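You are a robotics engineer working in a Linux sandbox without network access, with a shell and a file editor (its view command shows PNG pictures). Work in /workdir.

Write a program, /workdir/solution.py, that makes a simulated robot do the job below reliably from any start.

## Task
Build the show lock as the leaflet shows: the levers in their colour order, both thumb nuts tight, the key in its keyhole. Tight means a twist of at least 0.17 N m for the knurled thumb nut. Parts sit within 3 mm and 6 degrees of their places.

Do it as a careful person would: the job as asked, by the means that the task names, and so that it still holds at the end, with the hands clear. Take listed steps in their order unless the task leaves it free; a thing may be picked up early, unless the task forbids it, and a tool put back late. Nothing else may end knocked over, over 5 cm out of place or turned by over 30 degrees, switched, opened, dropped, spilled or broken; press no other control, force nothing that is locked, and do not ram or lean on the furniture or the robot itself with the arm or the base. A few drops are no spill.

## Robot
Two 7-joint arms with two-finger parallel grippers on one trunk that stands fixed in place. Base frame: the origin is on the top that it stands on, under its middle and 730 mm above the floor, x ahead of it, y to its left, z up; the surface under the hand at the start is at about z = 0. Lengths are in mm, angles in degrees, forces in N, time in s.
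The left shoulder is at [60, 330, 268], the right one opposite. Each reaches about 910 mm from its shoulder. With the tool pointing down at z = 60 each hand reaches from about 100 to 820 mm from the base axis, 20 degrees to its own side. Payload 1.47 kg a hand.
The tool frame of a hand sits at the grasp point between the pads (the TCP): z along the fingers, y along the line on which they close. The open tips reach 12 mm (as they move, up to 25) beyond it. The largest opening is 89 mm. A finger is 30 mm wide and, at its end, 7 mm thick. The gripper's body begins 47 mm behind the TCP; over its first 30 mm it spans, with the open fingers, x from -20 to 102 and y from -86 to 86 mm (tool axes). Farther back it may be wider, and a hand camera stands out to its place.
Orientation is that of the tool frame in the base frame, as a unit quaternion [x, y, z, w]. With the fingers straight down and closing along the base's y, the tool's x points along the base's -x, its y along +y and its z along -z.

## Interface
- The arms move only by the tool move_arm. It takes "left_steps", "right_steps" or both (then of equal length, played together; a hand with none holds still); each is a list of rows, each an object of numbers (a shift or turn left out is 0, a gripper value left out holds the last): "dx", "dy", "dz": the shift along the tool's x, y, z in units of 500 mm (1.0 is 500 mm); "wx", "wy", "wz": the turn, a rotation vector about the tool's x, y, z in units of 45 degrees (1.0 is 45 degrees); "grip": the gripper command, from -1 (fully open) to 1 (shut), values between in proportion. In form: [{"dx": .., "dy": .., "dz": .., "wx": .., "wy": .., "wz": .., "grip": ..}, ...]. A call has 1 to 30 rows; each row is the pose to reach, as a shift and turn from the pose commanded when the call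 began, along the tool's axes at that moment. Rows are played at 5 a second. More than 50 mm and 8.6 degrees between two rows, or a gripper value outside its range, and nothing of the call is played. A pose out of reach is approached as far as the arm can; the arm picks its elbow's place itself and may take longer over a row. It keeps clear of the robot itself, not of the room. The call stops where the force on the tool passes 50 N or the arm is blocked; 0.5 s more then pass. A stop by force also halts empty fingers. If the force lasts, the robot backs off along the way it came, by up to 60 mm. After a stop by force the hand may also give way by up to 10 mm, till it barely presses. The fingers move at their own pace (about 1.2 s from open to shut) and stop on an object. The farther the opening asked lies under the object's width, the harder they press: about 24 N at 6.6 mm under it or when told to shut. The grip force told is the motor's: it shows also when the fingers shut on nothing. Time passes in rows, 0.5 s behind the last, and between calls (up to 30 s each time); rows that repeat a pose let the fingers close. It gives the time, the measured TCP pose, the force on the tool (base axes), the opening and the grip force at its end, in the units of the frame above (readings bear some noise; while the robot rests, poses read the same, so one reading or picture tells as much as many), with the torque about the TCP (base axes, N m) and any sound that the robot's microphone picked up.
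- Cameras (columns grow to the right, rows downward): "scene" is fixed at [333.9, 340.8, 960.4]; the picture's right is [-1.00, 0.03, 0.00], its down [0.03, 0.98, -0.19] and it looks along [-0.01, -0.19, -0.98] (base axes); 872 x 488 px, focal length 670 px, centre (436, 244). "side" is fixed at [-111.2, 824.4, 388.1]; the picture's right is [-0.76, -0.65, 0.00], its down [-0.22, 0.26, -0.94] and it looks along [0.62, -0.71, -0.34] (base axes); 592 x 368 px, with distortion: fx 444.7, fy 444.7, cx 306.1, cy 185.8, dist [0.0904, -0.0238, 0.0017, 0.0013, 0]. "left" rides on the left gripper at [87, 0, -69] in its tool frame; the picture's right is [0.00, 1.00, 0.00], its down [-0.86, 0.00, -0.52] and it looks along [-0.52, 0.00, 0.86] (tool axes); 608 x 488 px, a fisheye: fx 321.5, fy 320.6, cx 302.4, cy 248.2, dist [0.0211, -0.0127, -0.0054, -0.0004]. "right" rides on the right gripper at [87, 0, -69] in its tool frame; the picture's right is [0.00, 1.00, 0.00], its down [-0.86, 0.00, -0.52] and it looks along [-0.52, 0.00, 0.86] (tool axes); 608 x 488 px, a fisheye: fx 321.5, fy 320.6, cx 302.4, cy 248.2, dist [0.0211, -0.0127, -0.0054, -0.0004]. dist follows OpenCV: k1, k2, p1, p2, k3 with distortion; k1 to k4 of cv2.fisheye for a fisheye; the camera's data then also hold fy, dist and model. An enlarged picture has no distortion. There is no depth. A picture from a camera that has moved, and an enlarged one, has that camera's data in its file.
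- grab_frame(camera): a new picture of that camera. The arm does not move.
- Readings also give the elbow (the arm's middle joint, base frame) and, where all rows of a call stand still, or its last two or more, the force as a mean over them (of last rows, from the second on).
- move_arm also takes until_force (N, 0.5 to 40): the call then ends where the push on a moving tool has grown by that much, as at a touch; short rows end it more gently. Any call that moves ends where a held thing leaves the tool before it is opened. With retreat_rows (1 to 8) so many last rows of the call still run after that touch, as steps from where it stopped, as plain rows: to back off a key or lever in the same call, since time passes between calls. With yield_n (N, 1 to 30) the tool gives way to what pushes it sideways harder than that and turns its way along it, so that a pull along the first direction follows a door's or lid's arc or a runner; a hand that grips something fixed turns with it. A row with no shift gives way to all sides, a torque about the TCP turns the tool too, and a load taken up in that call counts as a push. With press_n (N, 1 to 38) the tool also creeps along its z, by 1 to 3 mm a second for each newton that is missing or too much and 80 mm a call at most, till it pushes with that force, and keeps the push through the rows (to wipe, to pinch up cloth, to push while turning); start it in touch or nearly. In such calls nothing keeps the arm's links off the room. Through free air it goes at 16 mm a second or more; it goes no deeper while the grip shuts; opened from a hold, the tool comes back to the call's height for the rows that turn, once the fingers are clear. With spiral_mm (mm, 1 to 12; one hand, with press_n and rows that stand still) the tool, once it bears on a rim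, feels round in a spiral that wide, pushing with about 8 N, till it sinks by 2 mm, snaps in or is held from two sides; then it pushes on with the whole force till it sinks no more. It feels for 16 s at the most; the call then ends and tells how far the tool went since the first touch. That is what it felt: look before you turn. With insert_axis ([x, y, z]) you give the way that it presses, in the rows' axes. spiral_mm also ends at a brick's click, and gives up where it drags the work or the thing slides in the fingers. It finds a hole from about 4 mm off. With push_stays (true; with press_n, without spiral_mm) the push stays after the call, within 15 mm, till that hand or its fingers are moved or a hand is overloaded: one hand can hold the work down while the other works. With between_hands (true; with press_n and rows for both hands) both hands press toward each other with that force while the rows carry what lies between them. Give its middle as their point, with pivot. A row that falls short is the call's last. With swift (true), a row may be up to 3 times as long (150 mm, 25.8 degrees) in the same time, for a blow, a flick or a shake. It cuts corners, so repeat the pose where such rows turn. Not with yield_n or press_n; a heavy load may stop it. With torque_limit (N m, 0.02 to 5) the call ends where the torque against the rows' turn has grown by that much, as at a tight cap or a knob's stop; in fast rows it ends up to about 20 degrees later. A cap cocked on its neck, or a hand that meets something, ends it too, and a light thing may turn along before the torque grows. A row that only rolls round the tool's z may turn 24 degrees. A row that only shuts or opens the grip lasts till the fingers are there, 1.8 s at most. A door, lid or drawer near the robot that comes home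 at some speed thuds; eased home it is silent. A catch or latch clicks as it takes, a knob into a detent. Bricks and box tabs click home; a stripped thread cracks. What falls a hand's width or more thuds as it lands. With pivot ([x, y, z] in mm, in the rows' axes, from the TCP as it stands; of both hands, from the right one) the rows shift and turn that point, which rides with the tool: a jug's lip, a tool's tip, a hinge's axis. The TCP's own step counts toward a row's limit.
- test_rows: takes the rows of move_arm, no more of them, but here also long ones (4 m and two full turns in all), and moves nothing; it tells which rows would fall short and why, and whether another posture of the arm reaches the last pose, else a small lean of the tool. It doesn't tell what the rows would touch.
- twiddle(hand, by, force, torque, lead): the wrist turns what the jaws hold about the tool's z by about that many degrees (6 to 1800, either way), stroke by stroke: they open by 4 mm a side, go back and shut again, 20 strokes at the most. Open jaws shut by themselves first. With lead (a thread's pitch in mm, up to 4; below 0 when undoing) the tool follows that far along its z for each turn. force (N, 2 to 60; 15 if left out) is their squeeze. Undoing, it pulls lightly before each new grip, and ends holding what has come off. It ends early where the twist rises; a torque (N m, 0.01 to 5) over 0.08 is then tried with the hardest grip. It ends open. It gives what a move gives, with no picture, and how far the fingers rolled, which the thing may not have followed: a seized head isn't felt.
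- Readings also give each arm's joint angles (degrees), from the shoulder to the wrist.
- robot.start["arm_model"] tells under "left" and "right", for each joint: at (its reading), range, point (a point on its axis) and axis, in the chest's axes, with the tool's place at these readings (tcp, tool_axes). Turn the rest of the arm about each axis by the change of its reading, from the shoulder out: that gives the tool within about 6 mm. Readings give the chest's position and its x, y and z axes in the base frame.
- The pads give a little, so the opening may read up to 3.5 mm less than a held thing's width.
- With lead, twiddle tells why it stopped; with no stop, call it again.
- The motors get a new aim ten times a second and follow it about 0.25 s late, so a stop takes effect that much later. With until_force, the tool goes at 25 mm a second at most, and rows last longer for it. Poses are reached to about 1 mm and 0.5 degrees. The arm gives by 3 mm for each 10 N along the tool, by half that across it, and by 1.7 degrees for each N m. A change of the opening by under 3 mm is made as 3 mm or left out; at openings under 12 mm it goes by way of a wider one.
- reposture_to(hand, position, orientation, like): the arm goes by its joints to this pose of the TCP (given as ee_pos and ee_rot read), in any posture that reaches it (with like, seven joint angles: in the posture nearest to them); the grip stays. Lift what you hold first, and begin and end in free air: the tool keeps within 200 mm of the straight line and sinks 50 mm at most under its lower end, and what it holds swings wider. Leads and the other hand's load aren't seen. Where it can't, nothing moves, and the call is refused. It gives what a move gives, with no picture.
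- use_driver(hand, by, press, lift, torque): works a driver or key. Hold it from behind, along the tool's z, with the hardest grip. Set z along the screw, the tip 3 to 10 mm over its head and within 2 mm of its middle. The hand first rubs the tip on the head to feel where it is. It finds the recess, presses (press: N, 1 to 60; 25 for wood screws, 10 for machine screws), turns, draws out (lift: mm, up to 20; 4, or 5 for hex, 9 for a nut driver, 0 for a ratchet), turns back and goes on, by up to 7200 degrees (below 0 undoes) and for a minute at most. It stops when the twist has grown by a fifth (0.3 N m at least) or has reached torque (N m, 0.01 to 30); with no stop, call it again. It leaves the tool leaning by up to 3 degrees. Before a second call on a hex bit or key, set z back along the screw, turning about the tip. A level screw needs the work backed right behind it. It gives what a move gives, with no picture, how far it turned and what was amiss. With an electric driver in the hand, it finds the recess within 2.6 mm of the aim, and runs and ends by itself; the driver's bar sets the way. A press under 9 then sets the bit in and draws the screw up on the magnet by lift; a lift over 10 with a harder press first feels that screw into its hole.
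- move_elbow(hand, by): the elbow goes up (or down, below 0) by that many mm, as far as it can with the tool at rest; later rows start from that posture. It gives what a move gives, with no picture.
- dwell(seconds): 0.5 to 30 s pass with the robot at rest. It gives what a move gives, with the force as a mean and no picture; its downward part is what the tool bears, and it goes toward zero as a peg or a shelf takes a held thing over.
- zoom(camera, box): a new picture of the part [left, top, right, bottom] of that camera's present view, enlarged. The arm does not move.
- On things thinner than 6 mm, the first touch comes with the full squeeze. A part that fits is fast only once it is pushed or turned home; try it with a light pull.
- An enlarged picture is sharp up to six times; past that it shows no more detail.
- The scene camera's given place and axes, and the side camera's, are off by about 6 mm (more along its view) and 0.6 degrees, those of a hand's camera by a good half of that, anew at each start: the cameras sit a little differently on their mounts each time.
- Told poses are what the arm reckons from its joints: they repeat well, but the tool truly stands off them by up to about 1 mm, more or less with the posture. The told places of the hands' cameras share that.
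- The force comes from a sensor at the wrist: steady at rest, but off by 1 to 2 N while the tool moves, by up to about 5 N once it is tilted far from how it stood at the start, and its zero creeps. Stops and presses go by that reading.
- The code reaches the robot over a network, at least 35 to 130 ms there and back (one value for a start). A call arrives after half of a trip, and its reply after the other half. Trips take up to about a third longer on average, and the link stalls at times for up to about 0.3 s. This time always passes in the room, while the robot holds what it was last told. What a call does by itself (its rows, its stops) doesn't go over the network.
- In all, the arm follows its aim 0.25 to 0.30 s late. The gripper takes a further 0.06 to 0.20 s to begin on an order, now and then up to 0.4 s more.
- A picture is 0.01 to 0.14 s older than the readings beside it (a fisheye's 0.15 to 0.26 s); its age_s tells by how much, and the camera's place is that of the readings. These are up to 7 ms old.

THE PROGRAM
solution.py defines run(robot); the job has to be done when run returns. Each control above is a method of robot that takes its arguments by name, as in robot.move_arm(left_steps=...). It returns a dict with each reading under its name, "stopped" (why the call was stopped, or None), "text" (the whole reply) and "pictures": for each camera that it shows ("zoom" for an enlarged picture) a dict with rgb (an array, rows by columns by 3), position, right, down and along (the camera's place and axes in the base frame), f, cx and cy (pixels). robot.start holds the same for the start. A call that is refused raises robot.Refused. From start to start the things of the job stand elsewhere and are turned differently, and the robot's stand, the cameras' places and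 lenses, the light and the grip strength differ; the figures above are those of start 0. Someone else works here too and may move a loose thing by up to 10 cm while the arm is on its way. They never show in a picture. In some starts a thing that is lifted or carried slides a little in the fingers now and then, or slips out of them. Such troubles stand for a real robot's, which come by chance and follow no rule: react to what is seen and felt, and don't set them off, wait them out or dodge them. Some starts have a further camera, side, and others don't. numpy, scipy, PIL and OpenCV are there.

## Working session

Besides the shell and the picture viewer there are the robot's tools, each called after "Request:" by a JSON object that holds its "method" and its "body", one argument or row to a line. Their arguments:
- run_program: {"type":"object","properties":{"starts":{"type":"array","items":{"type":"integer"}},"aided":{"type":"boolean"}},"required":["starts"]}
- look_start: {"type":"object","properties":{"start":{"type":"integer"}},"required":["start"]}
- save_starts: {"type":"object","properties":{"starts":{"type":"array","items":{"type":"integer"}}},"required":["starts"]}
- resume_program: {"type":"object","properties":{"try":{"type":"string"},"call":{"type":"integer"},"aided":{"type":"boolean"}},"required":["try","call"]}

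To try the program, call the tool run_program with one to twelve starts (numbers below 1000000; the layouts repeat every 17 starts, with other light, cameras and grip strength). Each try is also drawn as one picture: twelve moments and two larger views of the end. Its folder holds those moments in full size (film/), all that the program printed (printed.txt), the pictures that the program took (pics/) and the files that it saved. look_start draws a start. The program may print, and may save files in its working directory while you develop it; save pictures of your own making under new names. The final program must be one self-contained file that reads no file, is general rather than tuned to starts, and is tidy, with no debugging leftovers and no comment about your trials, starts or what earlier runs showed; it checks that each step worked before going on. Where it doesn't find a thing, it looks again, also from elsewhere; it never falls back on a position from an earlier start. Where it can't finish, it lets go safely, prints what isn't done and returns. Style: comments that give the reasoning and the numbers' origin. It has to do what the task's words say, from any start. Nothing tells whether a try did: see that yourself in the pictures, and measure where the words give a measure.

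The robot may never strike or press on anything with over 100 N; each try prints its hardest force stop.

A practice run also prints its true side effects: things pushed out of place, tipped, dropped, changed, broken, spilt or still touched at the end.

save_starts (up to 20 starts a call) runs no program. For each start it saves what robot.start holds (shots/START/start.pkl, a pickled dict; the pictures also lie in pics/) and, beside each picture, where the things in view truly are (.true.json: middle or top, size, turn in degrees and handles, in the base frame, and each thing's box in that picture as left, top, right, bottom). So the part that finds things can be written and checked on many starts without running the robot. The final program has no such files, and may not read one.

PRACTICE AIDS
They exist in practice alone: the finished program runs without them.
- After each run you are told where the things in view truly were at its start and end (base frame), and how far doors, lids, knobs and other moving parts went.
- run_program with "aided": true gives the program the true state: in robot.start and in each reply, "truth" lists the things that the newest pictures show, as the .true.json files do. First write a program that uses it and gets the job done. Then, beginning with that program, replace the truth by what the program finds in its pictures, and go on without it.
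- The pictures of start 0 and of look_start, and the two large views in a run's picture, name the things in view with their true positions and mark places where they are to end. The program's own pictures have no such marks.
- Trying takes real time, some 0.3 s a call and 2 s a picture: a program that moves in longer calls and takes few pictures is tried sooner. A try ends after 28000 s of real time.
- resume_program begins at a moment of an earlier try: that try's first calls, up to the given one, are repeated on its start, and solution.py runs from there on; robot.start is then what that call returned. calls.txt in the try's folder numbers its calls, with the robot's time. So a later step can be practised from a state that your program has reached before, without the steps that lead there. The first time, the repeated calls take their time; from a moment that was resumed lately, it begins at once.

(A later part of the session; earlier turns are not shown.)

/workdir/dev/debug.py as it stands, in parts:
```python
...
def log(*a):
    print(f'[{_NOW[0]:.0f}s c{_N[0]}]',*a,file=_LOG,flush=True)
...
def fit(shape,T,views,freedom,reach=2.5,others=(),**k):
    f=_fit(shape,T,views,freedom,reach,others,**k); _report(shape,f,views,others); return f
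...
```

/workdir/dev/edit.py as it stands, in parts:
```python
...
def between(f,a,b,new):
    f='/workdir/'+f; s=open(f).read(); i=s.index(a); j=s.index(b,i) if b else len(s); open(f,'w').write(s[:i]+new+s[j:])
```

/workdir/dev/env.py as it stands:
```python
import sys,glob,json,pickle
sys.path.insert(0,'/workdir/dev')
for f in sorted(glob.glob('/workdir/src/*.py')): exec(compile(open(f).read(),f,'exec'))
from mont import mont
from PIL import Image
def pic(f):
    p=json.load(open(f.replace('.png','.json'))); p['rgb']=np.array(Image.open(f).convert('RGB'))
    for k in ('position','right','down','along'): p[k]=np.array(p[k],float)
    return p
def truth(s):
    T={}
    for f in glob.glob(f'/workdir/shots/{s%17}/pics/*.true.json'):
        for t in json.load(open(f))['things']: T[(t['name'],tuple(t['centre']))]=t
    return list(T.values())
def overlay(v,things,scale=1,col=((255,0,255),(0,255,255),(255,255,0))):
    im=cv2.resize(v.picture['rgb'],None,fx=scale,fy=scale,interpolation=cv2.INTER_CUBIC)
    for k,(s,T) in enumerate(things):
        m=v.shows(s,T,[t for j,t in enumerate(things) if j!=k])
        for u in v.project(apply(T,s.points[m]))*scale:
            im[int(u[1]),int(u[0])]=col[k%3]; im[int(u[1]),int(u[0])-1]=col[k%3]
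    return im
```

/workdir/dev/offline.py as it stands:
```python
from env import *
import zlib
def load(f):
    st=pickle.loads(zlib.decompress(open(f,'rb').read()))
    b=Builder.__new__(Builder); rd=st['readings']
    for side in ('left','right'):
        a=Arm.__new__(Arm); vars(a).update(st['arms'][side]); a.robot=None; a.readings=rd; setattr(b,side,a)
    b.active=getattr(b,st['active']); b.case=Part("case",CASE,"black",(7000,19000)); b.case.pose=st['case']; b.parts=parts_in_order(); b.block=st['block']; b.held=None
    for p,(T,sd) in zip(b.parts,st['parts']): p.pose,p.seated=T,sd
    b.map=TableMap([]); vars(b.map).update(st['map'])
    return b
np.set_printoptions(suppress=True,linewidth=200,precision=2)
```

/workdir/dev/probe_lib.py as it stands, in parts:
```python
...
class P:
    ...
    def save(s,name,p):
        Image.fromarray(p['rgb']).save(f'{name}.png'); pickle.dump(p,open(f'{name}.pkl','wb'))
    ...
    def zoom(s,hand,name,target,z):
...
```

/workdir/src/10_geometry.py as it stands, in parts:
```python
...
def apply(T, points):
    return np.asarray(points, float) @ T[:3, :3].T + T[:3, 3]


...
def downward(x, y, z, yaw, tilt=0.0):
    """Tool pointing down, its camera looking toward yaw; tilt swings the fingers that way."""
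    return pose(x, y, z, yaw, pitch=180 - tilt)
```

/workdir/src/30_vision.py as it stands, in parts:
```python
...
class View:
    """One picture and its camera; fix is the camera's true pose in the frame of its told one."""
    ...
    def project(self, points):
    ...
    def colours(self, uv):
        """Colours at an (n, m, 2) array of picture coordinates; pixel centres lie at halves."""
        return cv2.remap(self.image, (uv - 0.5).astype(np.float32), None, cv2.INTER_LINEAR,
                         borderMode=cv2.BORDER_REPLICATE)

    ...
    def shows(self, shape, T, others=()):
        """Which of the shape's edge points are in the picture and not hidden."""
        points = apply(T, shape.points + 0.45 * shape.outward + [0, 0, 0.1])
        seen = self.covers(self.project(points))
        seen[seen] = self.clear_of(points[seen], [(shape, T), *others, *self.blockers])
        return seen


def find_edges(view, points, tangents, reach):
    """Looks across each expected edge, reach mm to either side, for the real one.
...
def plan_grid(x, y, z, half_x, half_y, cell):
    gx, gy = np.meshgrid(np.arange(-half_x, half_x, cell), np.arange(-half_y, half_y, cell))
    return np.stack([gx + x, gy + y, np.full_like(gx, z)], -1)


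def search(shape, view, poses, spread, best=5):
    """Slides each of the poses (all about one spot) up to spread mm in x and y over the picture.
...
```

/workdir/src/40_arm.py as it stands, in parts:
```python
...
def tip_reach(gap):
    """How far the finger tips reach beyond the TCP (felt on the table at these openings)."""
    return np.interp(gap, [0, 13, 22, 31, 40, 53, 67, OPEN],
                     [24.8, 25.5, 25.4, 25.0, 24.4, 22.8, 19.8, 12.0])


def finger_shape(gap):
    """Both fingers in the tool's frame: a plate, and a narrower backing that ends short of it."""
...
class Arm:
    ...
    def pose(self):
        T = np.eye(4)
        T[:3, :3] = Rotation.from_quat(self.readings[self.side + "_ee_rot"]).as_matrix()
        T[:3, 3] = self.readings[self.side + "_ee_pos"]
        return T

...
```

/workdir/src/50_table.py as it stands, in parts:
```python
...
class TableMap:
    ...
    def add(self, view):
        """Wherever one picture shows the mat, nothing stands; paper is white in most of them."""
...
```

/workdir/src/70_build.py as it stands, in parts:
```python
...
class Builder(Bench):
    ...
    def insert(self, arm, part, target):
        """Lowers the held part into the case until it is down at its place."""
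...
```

View /workdir/m.png

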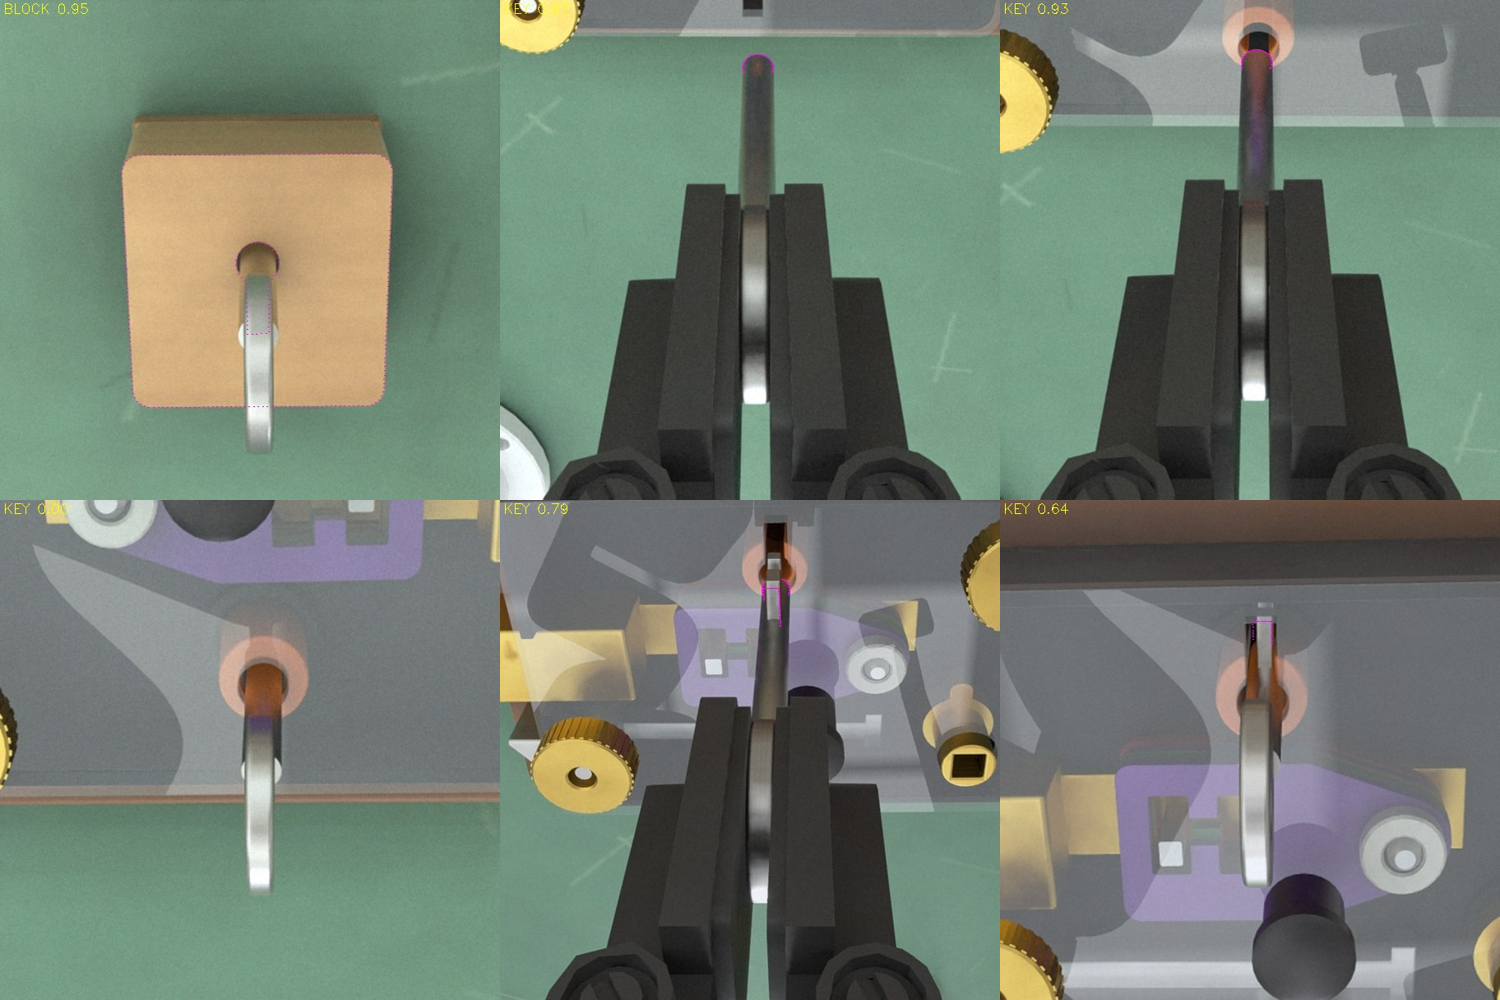

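```bash
cd /workdir && grep "fit CASE\|===\|twiddle\|feel left [2-9]\|feel left [0-9][0-9]" runs/013_start11/log.txt | awk '/===/{printf "\n%s %s: ",$5,$6; next} /twiddle/{printf " TW"; next} /feel/{printf " [stop %s]",$5; next} {printf " %s%s",$7,$8}' | tail -15 | cut -c1-250; echo; sed -n '/c44[5-9]\]/,$p' runs/013_start13/log.txt | grep -v "^ \|Trace" | cut -c1-300; for s in 13 16; do grep "===\|feel left [2-9]\|feel left [0-9][0-9]" runs/013_start$s/log.txt | awk '/===/{printf " | %s:",$5; next} /feel/{printf " [stop %s]",$5; next}'; echo; done
```

```text
latch bar:  (354.9,130.5,-0.7y89.5 (354.3,130.2,-0.5y89.5 (354.3,130.4,-1.0y89.6
bolt (202.7,-6.1,0.1:  (355.1,130.8,-0.2y89.5 (354.7,130.5,-0.3y89.6 (355.2,130.6,0.0y89.6
sleeve (274.0,-42.6,-0.2:  (355.2,130.7,-0.2y89.6 (355.0,130.5,-0.2y89.6 (354.9,131.0,-0.1y89.5
follower (264.9,-163.0,0.1:  (354.7,130.3,0.2y89.7 (354.9,130.9,-0.2y89.7 (355.0,130.6,0.2y89.6
red lever:  (354.9,130.7,-0.4y89.5 (354.9,130.6,-0.3y89.6 (355.0,130.7,-0.5y89.5
blue lever:  (354.9,130.6,-0.4y89.5 (354.7,130.6,-0.3y89.5 (355.0,130.6,-0.2y89.5
gold lever:  (354.9,130.6,-0.4y89.5 (354.8,130.3,-0.4y89.5 (355.1,130.8,-0.4y89.5
green lever:  (355.0,130.7,-0.2y89.5 (354.7,130.6,-0.3y89.6 (355.0,130.6,-0.6y89.5
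purple lever:  (354.8,130.6,-0.5y89.5 (354.7,130.6,-0.5y89.5 (355.3,130.9,-0.8y89.5
collar (138.1,90.6,18.0:  (355.4,130.7,-0.3y89.6 (355.6,130.2,-0.1y89.6 (355.3,130.8,-0.2y89.6
cover (413.3,-74.0,18.8:  (355.0,130.5,-0.6y89.6 (354.8,129.8,-0.6y89.5 (355.1,130.6,-0.4y89.5
nut (361.8,257.2,-0.2: 
nut (455.1,270.6,-0.1:  (354.2,132.3,-2.0y89.7 (354.2,132.3,-1.9y89.7 [stop 5.63] TW TW TW (353.2,131.8,-2.8y89.3
nut (193.3,110.6,0.1:  (353.4,131.2,-1.1y89.0 (353.3,131.6,-0.1y89.0 [stop 7.04] [stop 2.64] TW TW TW (353.6,131.5,-0.4y89.1
key (438.0,319.4,5.8:  (353.7,131.8,-0.3y89.1 (353.9,131.5,-0.3y89.1 (354.3,131.9,0.4y88.9

[820s c447]   fit CASE 0.68 n1047 (242.3,118.0,0.5 y-179.1 l0.4)
[820s c448]   fit NUT 0.90 n185 (291.1,150.8,51.1 y-39.0 l0.5)
[820s c450] plan === nut (416.2,363.7,-0.1 y1.0 l0.0) left pick [  5. 358.  27.  -4.  -0.  -0.  -0.] place [-60. 267.  79.   1.]
[826s c452] travel left [  5. 359. 142.  -5.] J [ 18. -16. -24. 147.  -8.  47.   2.] elbow [ 35. 360. 563.]
[828s c454]   fit NUT 0.89 n185 (416.0,363.4,-0.2 y-0.2 l0.0)
[832s c456] feel left -0.50 off [-0.19 -0.39 -0.5  -0.15 -0.22 -0.07] F [-0.3, -0.3, 0.2]
[834s c457] settle [ 0.21 -0.29  0.4   0.3   0.01  0.04]
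[837s c459]    move_arm {} | stopped in row 8 (left hand): the held thing left the tool; the commanded pose is now the measured one [415.8, 363.6, 96.6] F [-0.6, -0.3, 0.2] M [0.06, -0.13, 0.02] gap 0.0
<run_path>.Trouble: the left arm was stopped: stopped in row 8 (left hand): the held thing left the tool; the commanded pose is now the measured one

 | latch: | bolt: [stop 22.30] [stop 21.80] | sleeve: | follower: | red: | blue: | gold: | green: | purple: | collar: | cover: | nut: [stop 3.21] | nut:
 | latch: | bolt: | sleeve: | follower: | red: | blue: | gold: | green: | purple: | collar: | cover: | nut: [stop 3.02] | nut: [stop 3.45] | key:
```

View /workdir/runs/013_start13/film.png

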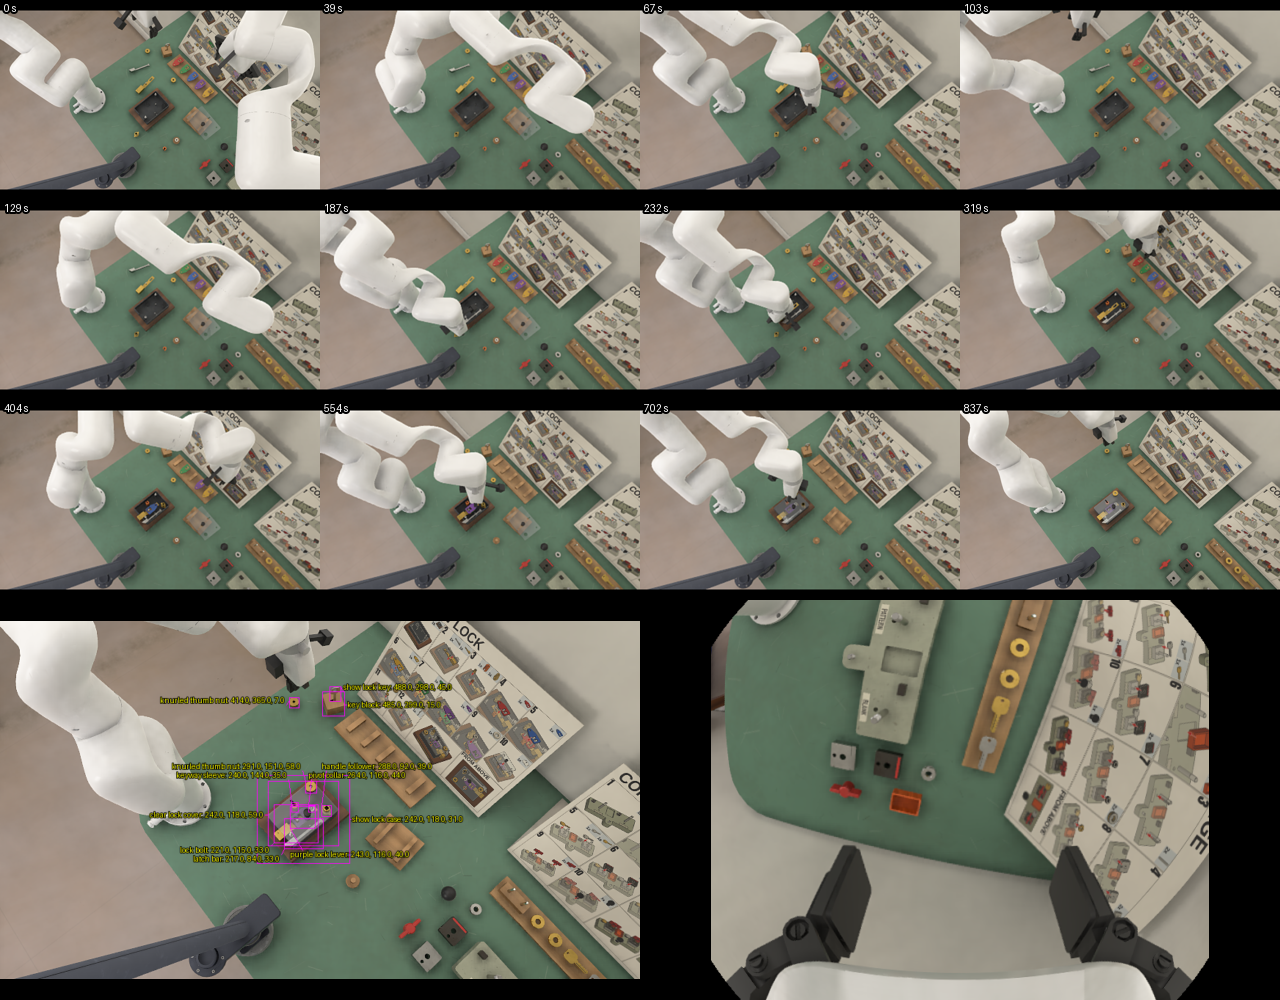

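```bash
cd /workdir
ls runs/013_start11/pics | tail -22; ls runs/013_start11/*.pkl | tail -3; python3 - <<'EOF'
from PIL import Image
import numpy as np,glob
fs=sorted(glob.glob('/workdir/runs/013_start11/pics/*_zoom.png'))
a=Image.open(fs[-3]).crop((200,30,460,290)).resize((700,700),Image.LANCZOS)
l=sorted(glob.glob('/workdir/runs/013_start11/o0*_LEVER.jpg'))
b=Image.open(sorted(glob.glob('/workdir/runs/013_start11/pics/*_left.png'))[-3]).resize((872,700))
Image.fromarray(np.hstack([np.array(a.convert('RGB')),np.array(b.convert('RGB'))])).save('/workdir/m.png')
EOF
```

```text
496_zoom.json
496_zoom.png
497_left.json
497_left.png
513_left.json
513_left.png
514_zoom.json
514_zoom.png
522_zoom.json
522_zoom.png
533_zoom.json
533_zoom.png
534_left.json
534_left.png
538_zoom.json
538_zoom.png
539_left.json
539_left.png
544_left.json
544_left.png
545_zoom.json
545_zoom.png
runs/013_start11/state_426_nut.pkl
runs/013_start11/state_461_key.pkl
runs/013_start11/state_70_latch.pkl
```

View /workdir/m.png

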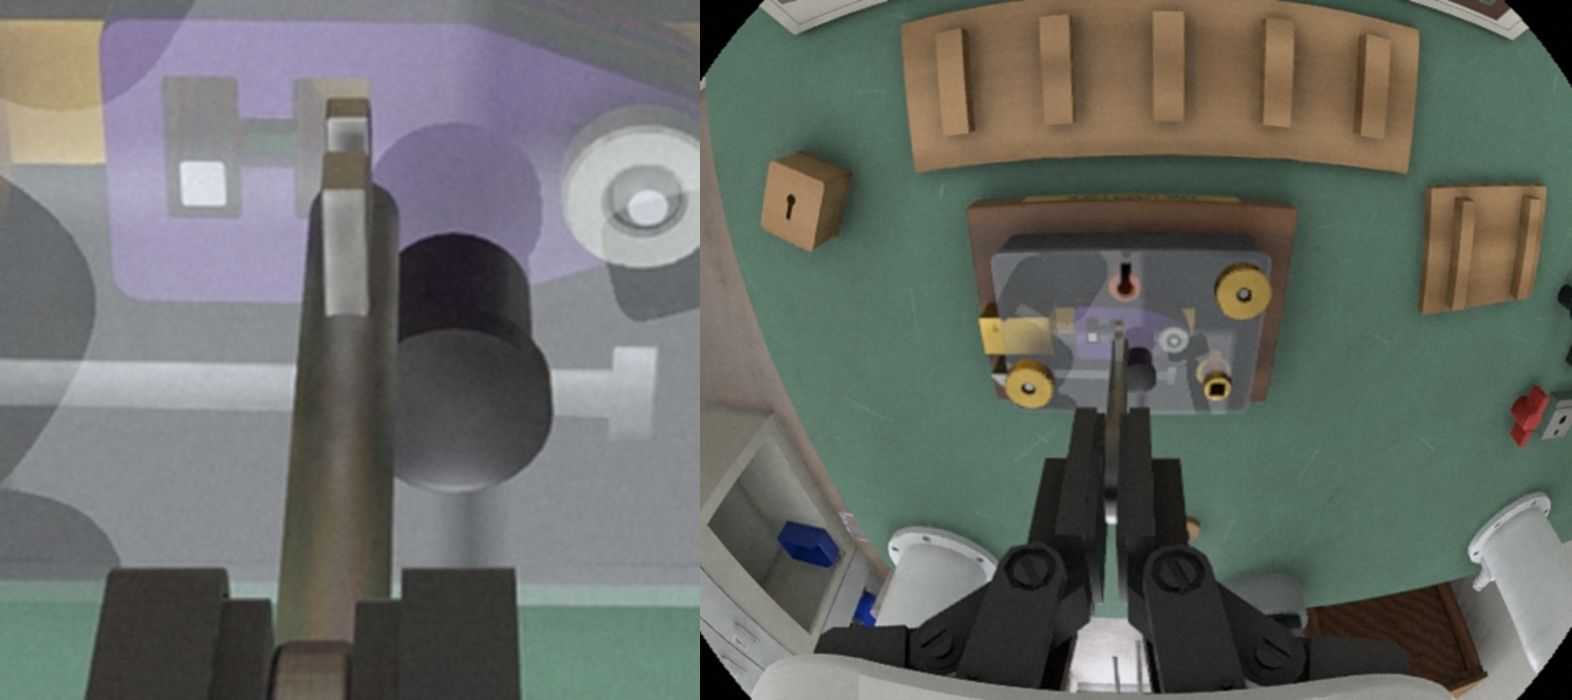

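```bash
cd /workdir && cat > dev/t2.py <<'EOF'
from offline import *
b=load('/workdir/runs/013_start11/state_461_key.pkl')
import re
L=open('/workdir/runs/013_start11/log.txt').read()
print([l for l in L.split('\n') if 'KEY' in l or 'key change' in l])
v=View(pic('/workdir/runs/013_start11/pics/533_zoom.png'),b.left.fix)
tool=v.told@inv(b.left.mount)
K=tool@inv(downward(0,0,57+tip_reach(4),90)); 
for yaw in (90,270):
    K=tool@inv(downward(0,0,57+tip_reach(4),yaw)); e=apply(inv(K),v.eye)
    if e[1]<0: break
def ray(u,w):
    p=v.picture; d=np.array([(200+u*260/700-p['cx'])/p['f'],(30+w*260/700-p['cy'])/p['f'],1]); return inv(K)[:3,:3]@v.pose[:3,:3]@d
def at(u,w,axis,val):
    d=ray(u,w); return e+d*(val-e[axis])/d[axis]
print('eye',e)
a=at(346,315,1,-3); print('upper root',a)
o=at(346,190,2,a[2]); print('upper tip',o,at(325,190,2,a[2]),at(366,190,2,a[2]))
print('upper under',at(346,153,1,o[1]),'lower top',at(346,118,1,o[1]),'lower under',at(346,100,1,o[1]))
print('foot',at(355,183,2,0))
# rack in the fisheye
v=View(pic(sorted(glob.glob('/workdir/runs/013_start11/pics/*_left.png'))[-3]),b.left.fix)
g=plan_grid(478,111,18,60,160,0.4); im1=v.colours(v.project(g)).astype(np.uint8)
v2=View(pic('/workdir/runs/013_start11/pics/513_left.png'),b.left.fix); print(v.eye,v2.eye)
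ims=[]
for z in (18,10,6):
    g=plan_grid(478,111,z,55,150,0.4); ims+= [v.colours(v.project(g)).astype(np.uint8)]
Image.fromarray(np.hstack(ims)).save('/workdir/m.png')
EOF
cd dev && python3 t2.py; python3 - <<'EOF'
import json,glob
for f in sorted(glob.glob('/workdir/shots/0/pics/*scene*.true.json')):
    for t in json.load(open(f))['things']: print(t['name'],t['centre'],t.get('size'),t.get('yaw',t.get('turn')))
names=set()
for f in glob.glob('/workdir/shots/*/pics/*.true.json'):
    for t in json.load(open(f))['things']:
        if t['name'] not in names and any(k in t['name'] for k in ('rack','rest','post','block','stand','leaflet')): names.add(t['name']); print(t)
EOF
```

```text
['[973s c479]   fit KEY 0.81 n72 (382.3,133.3,98.8 y90.5 l1.3)', '[973s c479] look_at_held key change [ 0.15 -0.16 -0.    0.19 -0.43 -1.14] gap 3.9', '[977s c484]   fit KEY 0.79 n75 (380.6,132.6,54.3 y88.6 l0.3)', '[977s c484] look_at_held key change [-0.05  0.06 -0.02 -0.03 -0.27  0.5 ] gap 3.9', '[987s c491]   fit KEY 0.64 n33 (381.5,132.9,23.1 y88.5 l0.4)']
eye [ -7.42 -83.52 146.23]
upper root [-0.8  -3.   17.91]
upper tip [ -1.02 -11.66  17.91] [  0.22 -11.67  17.91] [ -2.19 -11.66  17.91]
upper under [ -0.85 -11.66  13.35] lower top [ -0.69 -11.66   8.81] lower under [ -0.6  -11.66   6.38]
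foot [-0.74 -2.17  0.  ]
[467.71 125.21 242.96] [396.71 128.26 256.59]
show lock case [297.0, 143.0, 31.0] [170.0, 124.0, 62.0] 17.0
lock bolt [237.0, 355.0, 10.0] [112.0, 22.0, 20.0] 2.0
red lock lever [473.0, 252.0, 20.0] [58.0, 30.0, 3.0] 1.0
blue lock lever [475.0, 148.0, 20.0] [58.0, 30.0, 3.0] 1.0
gold lock lever [477.0, 44.0, 20.0] [58.0, 30.0, 3.0] 1.0
green lock lever [474.0, 200.0, 20.0] [58.0, 30.0, 3.0] 1.0
purple lock lever [476.0, 96.0, 20.0] [58.0, 30.0, 3.0] 1.0
pivot collar [249.0, -11.0, 21.0] [15.0, 14.0, 5.0] -89.0
latch bar [203.0, 405.0, 10.0] [102.0, 14.0, 20.0] -4.0
handle follower [272.0, 264.0, 16.0] [19.0, 28.0, 32.0] 77.0
keyway sleeve [98.0, 82.0, 12.0] [15.0, 15.0, 23.0] -179.0
clear lock cover [335.0, -47.0, 30.0] [128.0, 92.0, 23.0] 93.0
show lock key [423.0, 353.0, 45.0] [6.0, 26.0, 78.0] -74.0
knurled thumb nut [293.0, 411.0, 7.0] [24.0, 23.0, 13.0] 116.0
knurled thumb nut [195.0, 269.0, 7.0] [24.0, 23.0, 13.0] -70.0
cover rest [364.0, -38.0, 9.0] [104.0, 84.0, 18.0] -84.0
{'name': 'key block', 'centre': [477.0, 364.0, 15.0], 'size': [44.0, 44.0, 30.0], 'yaw': -109.0, 'tilt': 0, 'foot_top_z': [0.0, 30.0], 'box': [464, 214, 498, 241]}
{'name': 'show lock leaflet', 'centre': [596.0, 72.0, 133.0], 'size': [420.0, 193.0, 265.0], 'yaw': -88.0, 'tilt': 0, 'foot_top_z': [0.0, 265.0], 'box': [68, 85, 225, 310]}
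{'name': 'cover rest', 'centre': [369.0, -18.0, 9.0], 'size': [104.0, 84.0, 18.0], 'yaw': -90.0, 'tilt': 0, 'foot_top_z': [0.0, 18.0], 'box': [244, 174, 290, 198]}
```

View /workdir/m.png

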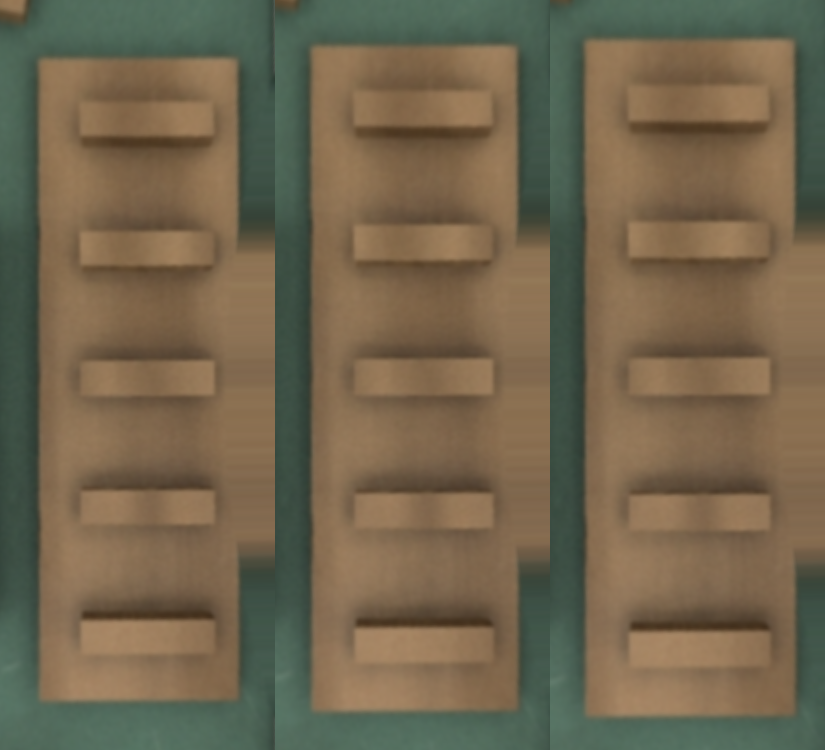

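```bash
cd /workdir && cat > dev/logs.py <<'EOF'
from offline import *
import re
def fits(run):
    """(call, shape name, score, pose, View, kind) for each logged fit that used a zoom."""
    d=f'/workdir/runs/{run}'; L=open(d+'/log.txt').read().split('\n')
    b=load(sorted(glob.glob(d+'/state_*.pkl'),key=lambda f:int(f.split('_')[-2]))[-1])
    calls=[l.split() for l in open(d+'/calls.txt')]
    shots=[int(c[0]) for c in calls if len(c)>3 and c[3] in('zoom','grab_frame')]
    files=[f for f in sorted(glob.glob(d+'/pics/*.png')) if not f.split('/')[-1].startswith('000')]
    assert len(files)==len(shots),(len(files),len(shots))
    at=dict(zip(shots,files)); out=[]
    for i,l in enumerate(L):
        m=re.match(r'\[\d+s c(\d+)\]\s+fit (\w+) ([\d.]+) n\d+ \(([-\d.]+),([-\d.]+),([-\d.]+) y([-\d.]+)',l)
        if m:
            held=re.search(r'look_at_held.*gap ([\d.]+)',L[i+1])
            out.append((int(m[1]),m[2],float(m[3]),pose(*map(float,m.groups()[3:])),at.get(int(m[1])),held and float(held[1])))
    return b,out
EOF
cat > dev/t3.py <<'EOF'
from logs import *
for run in ('013_start11','013_start13','013_start16'):
    b,F=fits(run); last=None
    for c,n,sc,T,f,gap in F:
        if gap and n in('SLEEVE','FOLLOWER','COLLAR','NUT','BOLT','LATCH','COVER'):
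            v=View(pic(f),b.left.fix); tool=v.told@inv(b.left.mount); v.blockers=[(finger_shape(gap),tool)]
            shape=globals()[n]; pads=inv(T)@tool@pose(z=19)
            r=fit(shape,T,[v],(5,0.5,5,0.5,3,3),2,axes=pads)
            d=between(T@pads,r.pose@pads); ctr=apply(inv(tool)@r.pose,shape.centre)
            print(run[-2:],c,n,f'{r.score:.2f}','moved',d,'centre in tool',ctr)
EOF
cd dev; python3 t3.py | awk '{printf "%s\n",$0}' | sed 's/  */ /g' | cut -c1-120; grep -h "lever change" ../runs/013*/log.txt | sed 's/.*change//; s/  */ /g' | paste - - | cut -c1-130 | head -16; grep -h "recognise key" ../runs/013*/log.txt
```

```text
11 85 LATCH 0.83 moved [-0.04 0.04 0.24 0.21 0.36 0.04] centre in tool [43.91 1.06 18.48]
11 90 LATCH 0.87 moved [-0.06 0.32 0.07 0.32 0.12 -0.13] centre in tool [43.89 1.05 18.5 ]
11 123 BOLT 0.99 moved [-1.55 0.93 1.25 0.11 -1.49 -0.58] centre in tool [-0.64 38.61 22.02]
11 128 BOLT 0.90 moved [-1.3 0.97 1.03 0.23 -1.27 -0.41] centre in tool [-0.51 38.62 21.88]
11 151 SLEEVE 0.81 moved [-1.35 0.03 1.33 0.31 2.12 0.21] centre in tool [ 2.06 0.95 27.78]
11 156 SLEEVE 0.73 moved [-0.26 0.16 -0. 0.34 0.76 -0.91] centre in tool [ 3.06 1.2 26.5 ]
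11 179 FOLLOWER 0.88 moved [-0.55 -0.01 0.46 0.16 0.55 0.53] centre in tool [ 0.02 1.01 35.29]
11 184 FOLLOWER 0.83 moved [-0.03 -0.04 0.07 0.08 0.01 0.14] centre in tool [ 0.38 1.05 34.91]
11 346 COLLAR 0.94 moved [-2.11 -0.19 2.2 0.05 -1.85 -0.09] centre in tool [-2.38 0.86 26.3 ]
11 351 COLLAR 0.96 moved [-1.92 -0.21 2.07 0.05 -1.58 0.02] centre in tool [-2.31 0.89 26.16]
11 372 COVER 0.85 moved [-0.12 0.16 0.07 0.81 0.65 -0.04] centre in tool [-3.5 -8.93 21.56]
11 377 COVER 0.84 moved [-0.03 -0.02 0.03 0.08 0.1 -0.04] centre in tool [-3.5 -8.86 21.56]
11 410 NUT 0.96 moved [ 1.48 0.16 -1.12 0.11 -1.7 -0.16] centre in tool [ 2.26 1.24 19.67]
11 415 NUT 0.93 moved [ 0.35 0.17 -0.32 0.14 0.14 0.32] centre in tool [ 1.62 1.21 20.19]
11 441 NUT 0.93 moved [ 0.84 0.09 -0.51 0.07 -2.48 0.09] centre in tool [ 1.41 1.19 19.98]
11 446 NUT 0.93 moved [ 0.73 -0.04 -0.51 -0.01 -0.89 0.13] centre in tool [ 1.28 1.21 20.04]
13 111 LATCH 0.86 moved [ 0.01 -0.26 -0.33 -0.17 -0.51 0.22] centre in tool [43.49 0.54 17.99]
13 116 LATCH 0.90 moved [-0.11 0.12 0.82 0.08 -0.15 -0.03] centre in tool [43.45 0.47 17.91]
13 148 BOLT 0.94 moved [-1.7 -0.39 1.44 0.67 -0.11 0.87] centre in tool [ 0.87 -36.79 21.66]
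13 153 BOLT 0.78 moved [-0.01 -0.1 -0.01 -0.16 -0.35 0.02] centre in tool [ 1.94 -36.36 20.65]
13 182 SLEEVE 0.92 moved [-1.29 0.17 0.74 0.28 2.17 1.08] centre in tool [-4.05 0.32 27.4 ]
13 187 SLEEVE 0.95 moved [-0.54 0.11 0.34 0.31 0.93 0.31] centre in tool [-3.9 0.32 27.25]
13 208 FOLLOWER 0.84 moved [-0.18 -0.19 0.14 -0.29 0.12 0.06] centre in tool [ 0.32 0.52 34.51]
13 213 FOLLOWER 0.79 moved [-0.06 -0.24 0.08 -0.26 0.09 0.24] centre in tool [ 0.29 0.54 34.55]
13 375 COLLAR 0.96 moved [-2.31 0. 2.35 -0.07 -1.42 -0.21] centre in tool [-2.4 0.32 26.27]
13 380 COLLAR 0.98 moved [-2.22 0.03 2.22 -0.02 -1.17 -0.12] centre in tool [-2.31 0.36 26.13]
13 403 COVER 0.73 moved [-0.34 -0.13 -0.15 -0.65 1.09 -0.03] centre in tool [-2.74 -9.62 24.03]
13 408 COVER 0.94 moved [-0.03 -0.14 -0.14 -0.57 0.22 -0.01] centre in tool [-2.73 -9.62 20.21]
13 433 NUT 0.90 moved [ 0.52 0.04 -0.22 0.11 -1.55 0.05] centre in tool [ 0.54 0.36 19.97]
13 438 NUT 0.90 moved [ 0.34 0.04 -0.3 0.1 0.07 0.14] centre in tool [ 0.46 0.37 20.01]
16 96 LATCH 0.71 moved [ 0.04 -0.04 0.01 -0.3 -0.01 -0.06] centre in tool [42.11 0.31 18.85]
16 101 LATCH 0.79 moved [ 0. 0.06 0.05 -0.09 0.15 -0.04] centre in tool [42.1 0.07 18.81]
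16 135 BOLT 0.86 moved [-0.09 -0.01 0.19 0.18 -0.4 0.03] centre in tool [ -0.67 -36.48 20.74]
16 140 BOLT 0.94 moved [-1.12 -0.35 0.8 0. -0.59 0.67] centre in tool [ -1.54 -36.66 21.38]
16 164 SLEEVE 0.94 moved [-0. 0.01 -0.12 -0.08 0.17 -0.08] centre in tool [ 1.98 0.19 26.94]
16 169 SLEEVE 0.84 moved [ 0.14 0.11 -0.12 0.09 -0.1 -0.7 ] centre in tool [ 2.29 0.2 26.62]
16 191 FOLLOWER 0.86 moved [-0.48 0.06 0.06 0.09 0.75 -0.09] centre in tool [-1.18 0.42 35.05]
16 196 FOLLOWER 0.87 moved [ 0.34 -0. -0.33 -0.05 -0.38 0.09] centre in tool [-0.93 0.41 34.86]
16 359 COLLAR 0.99 moved [-2.01 0.05 2.4 -0. -2.68 -0.15] centre in tool [-3.05 0.21 26.46]
16 364 COLLAR 1.00 moved [-1.99 0.01 2.2 0. -1.31 -0.16] centre in tool [-2.83 0.21 26.24]
16 387 COVER 0.92 moved [-0.27 -0.12 -0.14 -0.48 1.09 0.05] centre in tool [-4.15 -9.73 21.2 ]
16 392 COVER 0.95 moved [-0.04 -0.06 -0.03 -0.17 0.05 -0.02] centre in tool [-4.14 -9.74 21.17]
16 415 NUT 0.83 moved [ 0.03 0.14 -0.03 0.33 -0.41 -0.33] centre in tool [-1.67 0.3 20.57]
16 420 NUT 0.93 moved [ 1.7 0.14 -1.14 0.15 -1.54 -0.12] centre in tool [ 0.05 0.28 19.35]
16 449 NUT 0.93 moved [ 1.2 0.06 -0.78 0.05 -1.89 0.04] centre in tool [ 1.05 0.29 19.96]
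16 454 NUT 0.93 moved [ 0.4 -0.02 -0.36 0.06 0.31 0.05] centre in tool [ 0.75 0.25 20.26]
 [ 0.08 0.43 -0.08 0.05 0.14 0.16] gap 30.0	 [-0.06 -0.4 -0.22 -0.01 -0.13 -0.02] gap 30.0
 [ 0.04 -0.06 0.17 -0.01 0.11 0.05] gap 30.0	 [-0.33 -0.19 0.06 -0.02 -0.17 -0.06] gap 30.0
 [ 0.06 0.09 0.29 -0.03 0.25 0.05] gap 30.0	 [ 0.18 -0.07 -0.05 -0.05 -0.05 0.09] gap 30.0
 [-0.01 0.21 -0.35 0.08 0.12 0.1 ] gap 30.0	 [ 0.01 -0.08 0.11 0.1 0.17 -0.01] gap 30.0
 [-0.2 -0. 0.43 0.02 0.21 0.21] gap 30.0	 [ 0.1 -0.12 -0.08 -0.01 -0.22 0.05] gap 30.0
 [-0.94 0.69 0.17 0.08 2.45 -0.09] gap 29.9	 [ 0.46 0.06 -0.05 0.09 0.15 0.19] gap 29.9
 [ 0.02 0.36 -0.05 0.23 -0.34 0.01] gap 29.9	 [ 0.12 0.17 -0.16 0.05 -0.15 0. ] gap 29.9
 [ 0.9 -0.21 -0.1 0.16 -0.83 -0.01] gap 29.9	 [ 0.16 -0.27 0.11 0.05 -0.31 0.02] gap 29.9
 [ 0.17 -0.21 0.02 -0.04 0.52 -0. ] gap 29.9	 [-0.08 0.03 -0.25 -0.05 -0.02 -0.01] gap 29.9
 [ 0.9 -0.13 -0.24 0.02 -2.17 -0.04] gap 29.9	 [ 0.03 -0.07 0.12 -0.03 -0.5 -0.03] gap 29.9
 [-1.02 -0.56 0.05 0.11 0.06 -0.42] gap 30.0	 [ 0.3 -0.48 0.1 -0.04 -0.04 -0.16] gap 30.0
 [-0.95 -0.68 -0.09 0.1 -0.06 -0.18] gap 30.0	 [ 0.01 -0.19 -0.15 0.06 -0.04 0. ] gap 30.0
 [-0.27 -0.1 -0. 0.14 -0.28 0.35] gap 30.0	 [-0.44 0.36 -0.26 -0. 0.09 0.04] gap 30.0
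 [-0.49 -0.56 0.13 0.17 -0.01 -0.4 ] gap 30.0	 [ 0.13 -0.02 -0.03 -0.09 -0.04 -0.13] gap 30.0
 [-0.92 -0.52 0.04 0.03 -0.01 -0.27] gap 30.0	 [-0.3 0.03 -0.03 -0.04 -0.07 0. ] gap 30.0
[52s c42]   recognise key [432. 320.  30.] 0.84 n264 (434.4,321.4,-0.2 y-119.0 l0.2)
[93s c68]   recognise key [483. 300.  30.] 0.89 n264 (484.9,298.9,0.2 y-113.3 l0.1)
[68s c49]   recognise key [467. 368.  30.] 0.95 n264 (472.5,364.8,0.6 y-109.1 l0.2)
```

```bash
cd /workdir && cat > dev/t4.py <<'EOF'
from logs import *
import collections
data=collections.defaultdict(list)
for run in ('013_start11','013_start13','013_start16'):
    b,F=fits(run)
    for c,n,sc,T,f,gap in F:
        if f and 'zoom' in f and sc>0.6 and n not in('CASE','KEY'):
            v=View(pic(f),b.left.fix); tool=v.told@inv(b.left.mount); v.blockers=[(finger_shape(gap or 40),tool)] if gap else []
            if not gap and T[2,3]>21: continue
            data[n].append((v,T,gap))
pickle.dump(dict(data),open('/workdir/dev/dimdata.pkl','wb')) if 0 else None
for n in sys.argv[1:]:
    shape=globals()[n]; acc=collections.defaultdict(list); scores=[]
    for v,T,gap in data[n]:
        r=fit(shape,T,[v],(3,3,0.01,0.1 if not gap else 0.5,0.1 if not gap else 0.5,3),2); T=r.pose; scores.append(r.score)
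        m=v.shows(shape,T); P=apply(T,shape.points[m]); nrm,miss=find_edges(v,P,shape.tangents[m]@T[:3,:3].T,0.7)
        out=((v.project(P+0.1*shape.outward[m]@T[:3,:3].T)-v.project(P))*nrm).sum(1)*10
        e=apply(inv(T),v.eye); near=((e-shape.points[m])[:,:2]*shape.outward[m][:,:2]).sum(1)/np.linalg.norm((e-shape.points[m])[:,:2],axis=1)
        for p,o,k,ms,nr in zip(shape.points[m],shape.outward[m],out,miss,near):
            if np.isfinite(ms) and abs(k)>0.3:
                if n in('BOLT','LATCH','LEVER'):
                    if abs(o[0])>0.99: key=(round(p[2],2),'x',round(p[0],1))
                    elif abs(o[1])>0.99: key=(round(p[2],2),'y',round(abs(p[1]),1))
                    else: continue
                else: key=(round(p[2],2),'hole' if (p[:2]*o[:2]).sum()<0 else 'outer','near' if nr>0.5 else 'far' if nr<-0.5 else 'side')
                acc[(key,bool(gap))].append(ms/k)
    print(n,np.round(scores,2))
    for key in sorted({k[0] for k in acc},key=str): print('  ',[str(x) for x in key],'  '.join(f"{'held' if g else 'loose'} {np.median(acc[key,g]):+.2f} n{len(acc[key,g])}" for g in (False,True) if len(acc[key,g])>8))
EOF
cd dev; python3 t4.py COLLAR NUT SLEEVE FOLLOWER BOLT; cd ..; python3 - <<'EOF'
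import sys; sys.path.insert(0,'/workdir/dev')
from logs import *
ims=[]
for run,c in (('013_start11',42),('013_start13',68),('013_start16',49)):
    d=f'/workdir/runs/{run}'; calls=[l.split() for l in open(d+'/calls.txt')]
    shots=[int(c[0]) for c in calls if len(c)>3 and c[3] in('zoom','grab_frame')]
    files=[f for f in sorted(glob.glob(d+'/pics/*.png')) if not f.split('/')[-1].startswith('000')]
    ims.append(pic(dict(zip(shots,files))[c])['rgb'][50:558,50:558])
Image.fromarray(np.hstack(ims)).save('/workdir/m.png')
EOF
```

```text
COLLAR [0.98 0.77 0.84 1.   0.81 0.83 1.   0.86 0.84]
   ['0.0', 'outer', 'near'] loose -0.14 n108  held -0.39 n212
   ['0.0', 'outer', 'side'] loose -0.02 n89  held -0.18 n93
   ['4.6', 'hole', 'far'] loose -0.01 n54  held -0.02 n106
   ['4.6', 'hole', 'near'] loose +0.04 n55  held +0.01 n103
   ['4.6', 'hole', 'side'] loose +0.02 n53  held +0.02 n104
   ['4.6', 'outer', 'far'] loose +0.01 n126  held -0.01 n249
   ['4.6', 'outer', 'near'] loose +0.04 n108  held -0.00 n208
   ['4.6', 'outer', 'side'] loose +0.03 n117  held -0.26 n124
NUT [0.93 0.81 0.91 0.98 0.83 0.94 0.91 0.87 0.91 0.88 0.91 0.83 0.83 0.86 0.82 0.91]
   ['13.0', 'hole', 'far'] loose -0.51 n82  held -0.49 n137
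   ['13.0', 'hole', 'near'] loose +0.13 n88  held +0.03 n144
   ['13.0', 'hole', 'side'] loose -0.03 n76  held -0.08 n129
   ['13.0', 'outer', 'far'] loose +0.00 n324  held +0.01 n529
   ['13.0', 'outer', 'near'] loose -0.01 n245  held -0.00 n424
   ['13.0', 'outer', 'side'] loose +0.00 n290  held -0.03 n336
SLEEVE [0.98 0.86 0.75 0.99 0.84 0.97 0.99 0.95 0.83]
   ['0.0', 'hole', 'far'] 
   ['0.0', 'hole', 'near'] loose -0.04 n28  held +0.00 n54
   ['0.0', 'hole', 'side'] loose +0.02 n43  held +0.00 n46
   ['0.0', 'outer', 'near'] loose -0.02 n86  held +0.01 n150
   ['0.0', 'outer', 'side'] loose +0.04 n92  held +0.04 n157
   ['23.0', 'hole', 'far'] loose -0.04 n34  held -0.02 n69
   ['23.0', 'hole', 'near'] loose -0.03 n49  held -0.30 n100
   ['23.0', 'hole', 'side'] loose -0.01 n121  held -0.02 n239
   ['23.0', 'outer', 'far'] loose -0.08 n113  held -0.01 n226
   ['23.0', 'outer', 'near'] loose -0.05 n86  held -0.12 n164
   ['23.0', 'outer', 'side'] loose -0.01 n119  held -0.12 n120
FOLLOWER [0.98 0.87 0.82 0.98 0.83 0.78 0.98 0.91 0.87]
   ['0.0', 'outer', 'near'] loose +0.07 n58  held -0.01 n126
   ['0.0', 'outer', 'side'] held +0.23 n77
   ['16.2', 'outer', 'far'] loose +0.01 n81
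   ['16.2', 'outer', 'near'] loose -0.07 n153  held +0.01 n202
   ['16.2', 'outer', 'side'] loose -0.02 n115  held +0.01 n19
   ['32.0', 'hole', 'far'] loose -0.07 n64  held -0.07 n128
   ['32.0', 'hole', 'near'] loose +0.00 n64  held -0.17 n128
   ['32.0', 'hole', 'side'] loose -0.00 n64  held -0.08 n128
   ['32.0', 'outer', 'far'] loose -0.00 n91  held -0.02 n180
   ['32.0', 'outer', 'near'] loose +0.04 n79  held -0.21 n154
   ['32.0', 'outer', 'side'] loose -0.03 n85  held -0.10 n103
   ['9.3', 'outer', 'near'] loose -0.02 n150  held +0.00 n193
   ['9.3', 'outer', 'side'] loose -0.01 n74  held -0.01 n71
BOLT [0.82 0.83 0.83 0.9  0.83 0.84 0.95 0.78 0.84]
   ['0.0', 'x', '18.5'] 
   ['0.0', 'x', '56.0'] held -0.19 n11
   ['0.0', 'y', '10.8'] loose -0.15 n141  held -0.65 n190
   ['20.55', 'x', '18.5'] loose -0.06 n78  held -0.01 n104
   ['20.55', 'x', '56.0'] loose -0.16 n53  held -0.37 n18
   ['20.55', 'y', '10.8'] loose +0.01 n282  held -0.01 n548
   ['21.5', 'x', '-0.9'] loose +0.01 n18  held -0.28 n28
   ['21.5', 'x', '-5.0'] loose -0.06 n18  held +0.26 n36
   ['21.5', 'y', '2.4'] loose -0.02 n30  held -0.00 n58
   ['3.55', 'x', '-28.5'] 
   ['3.55', 'x', '-47.5'] 
   ['3.55', 'x', '-56.0'] loose -0.01 n60  held -0.02 n120
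   ['3.55', 'y', '3.5'] loose -0.04 n96  held +0.07 n192
   ['3.55', 'y', '5.0'] 
   ['3.55', 'y', '8.0'] loose -0.03 n493  held +0.00 n760
```

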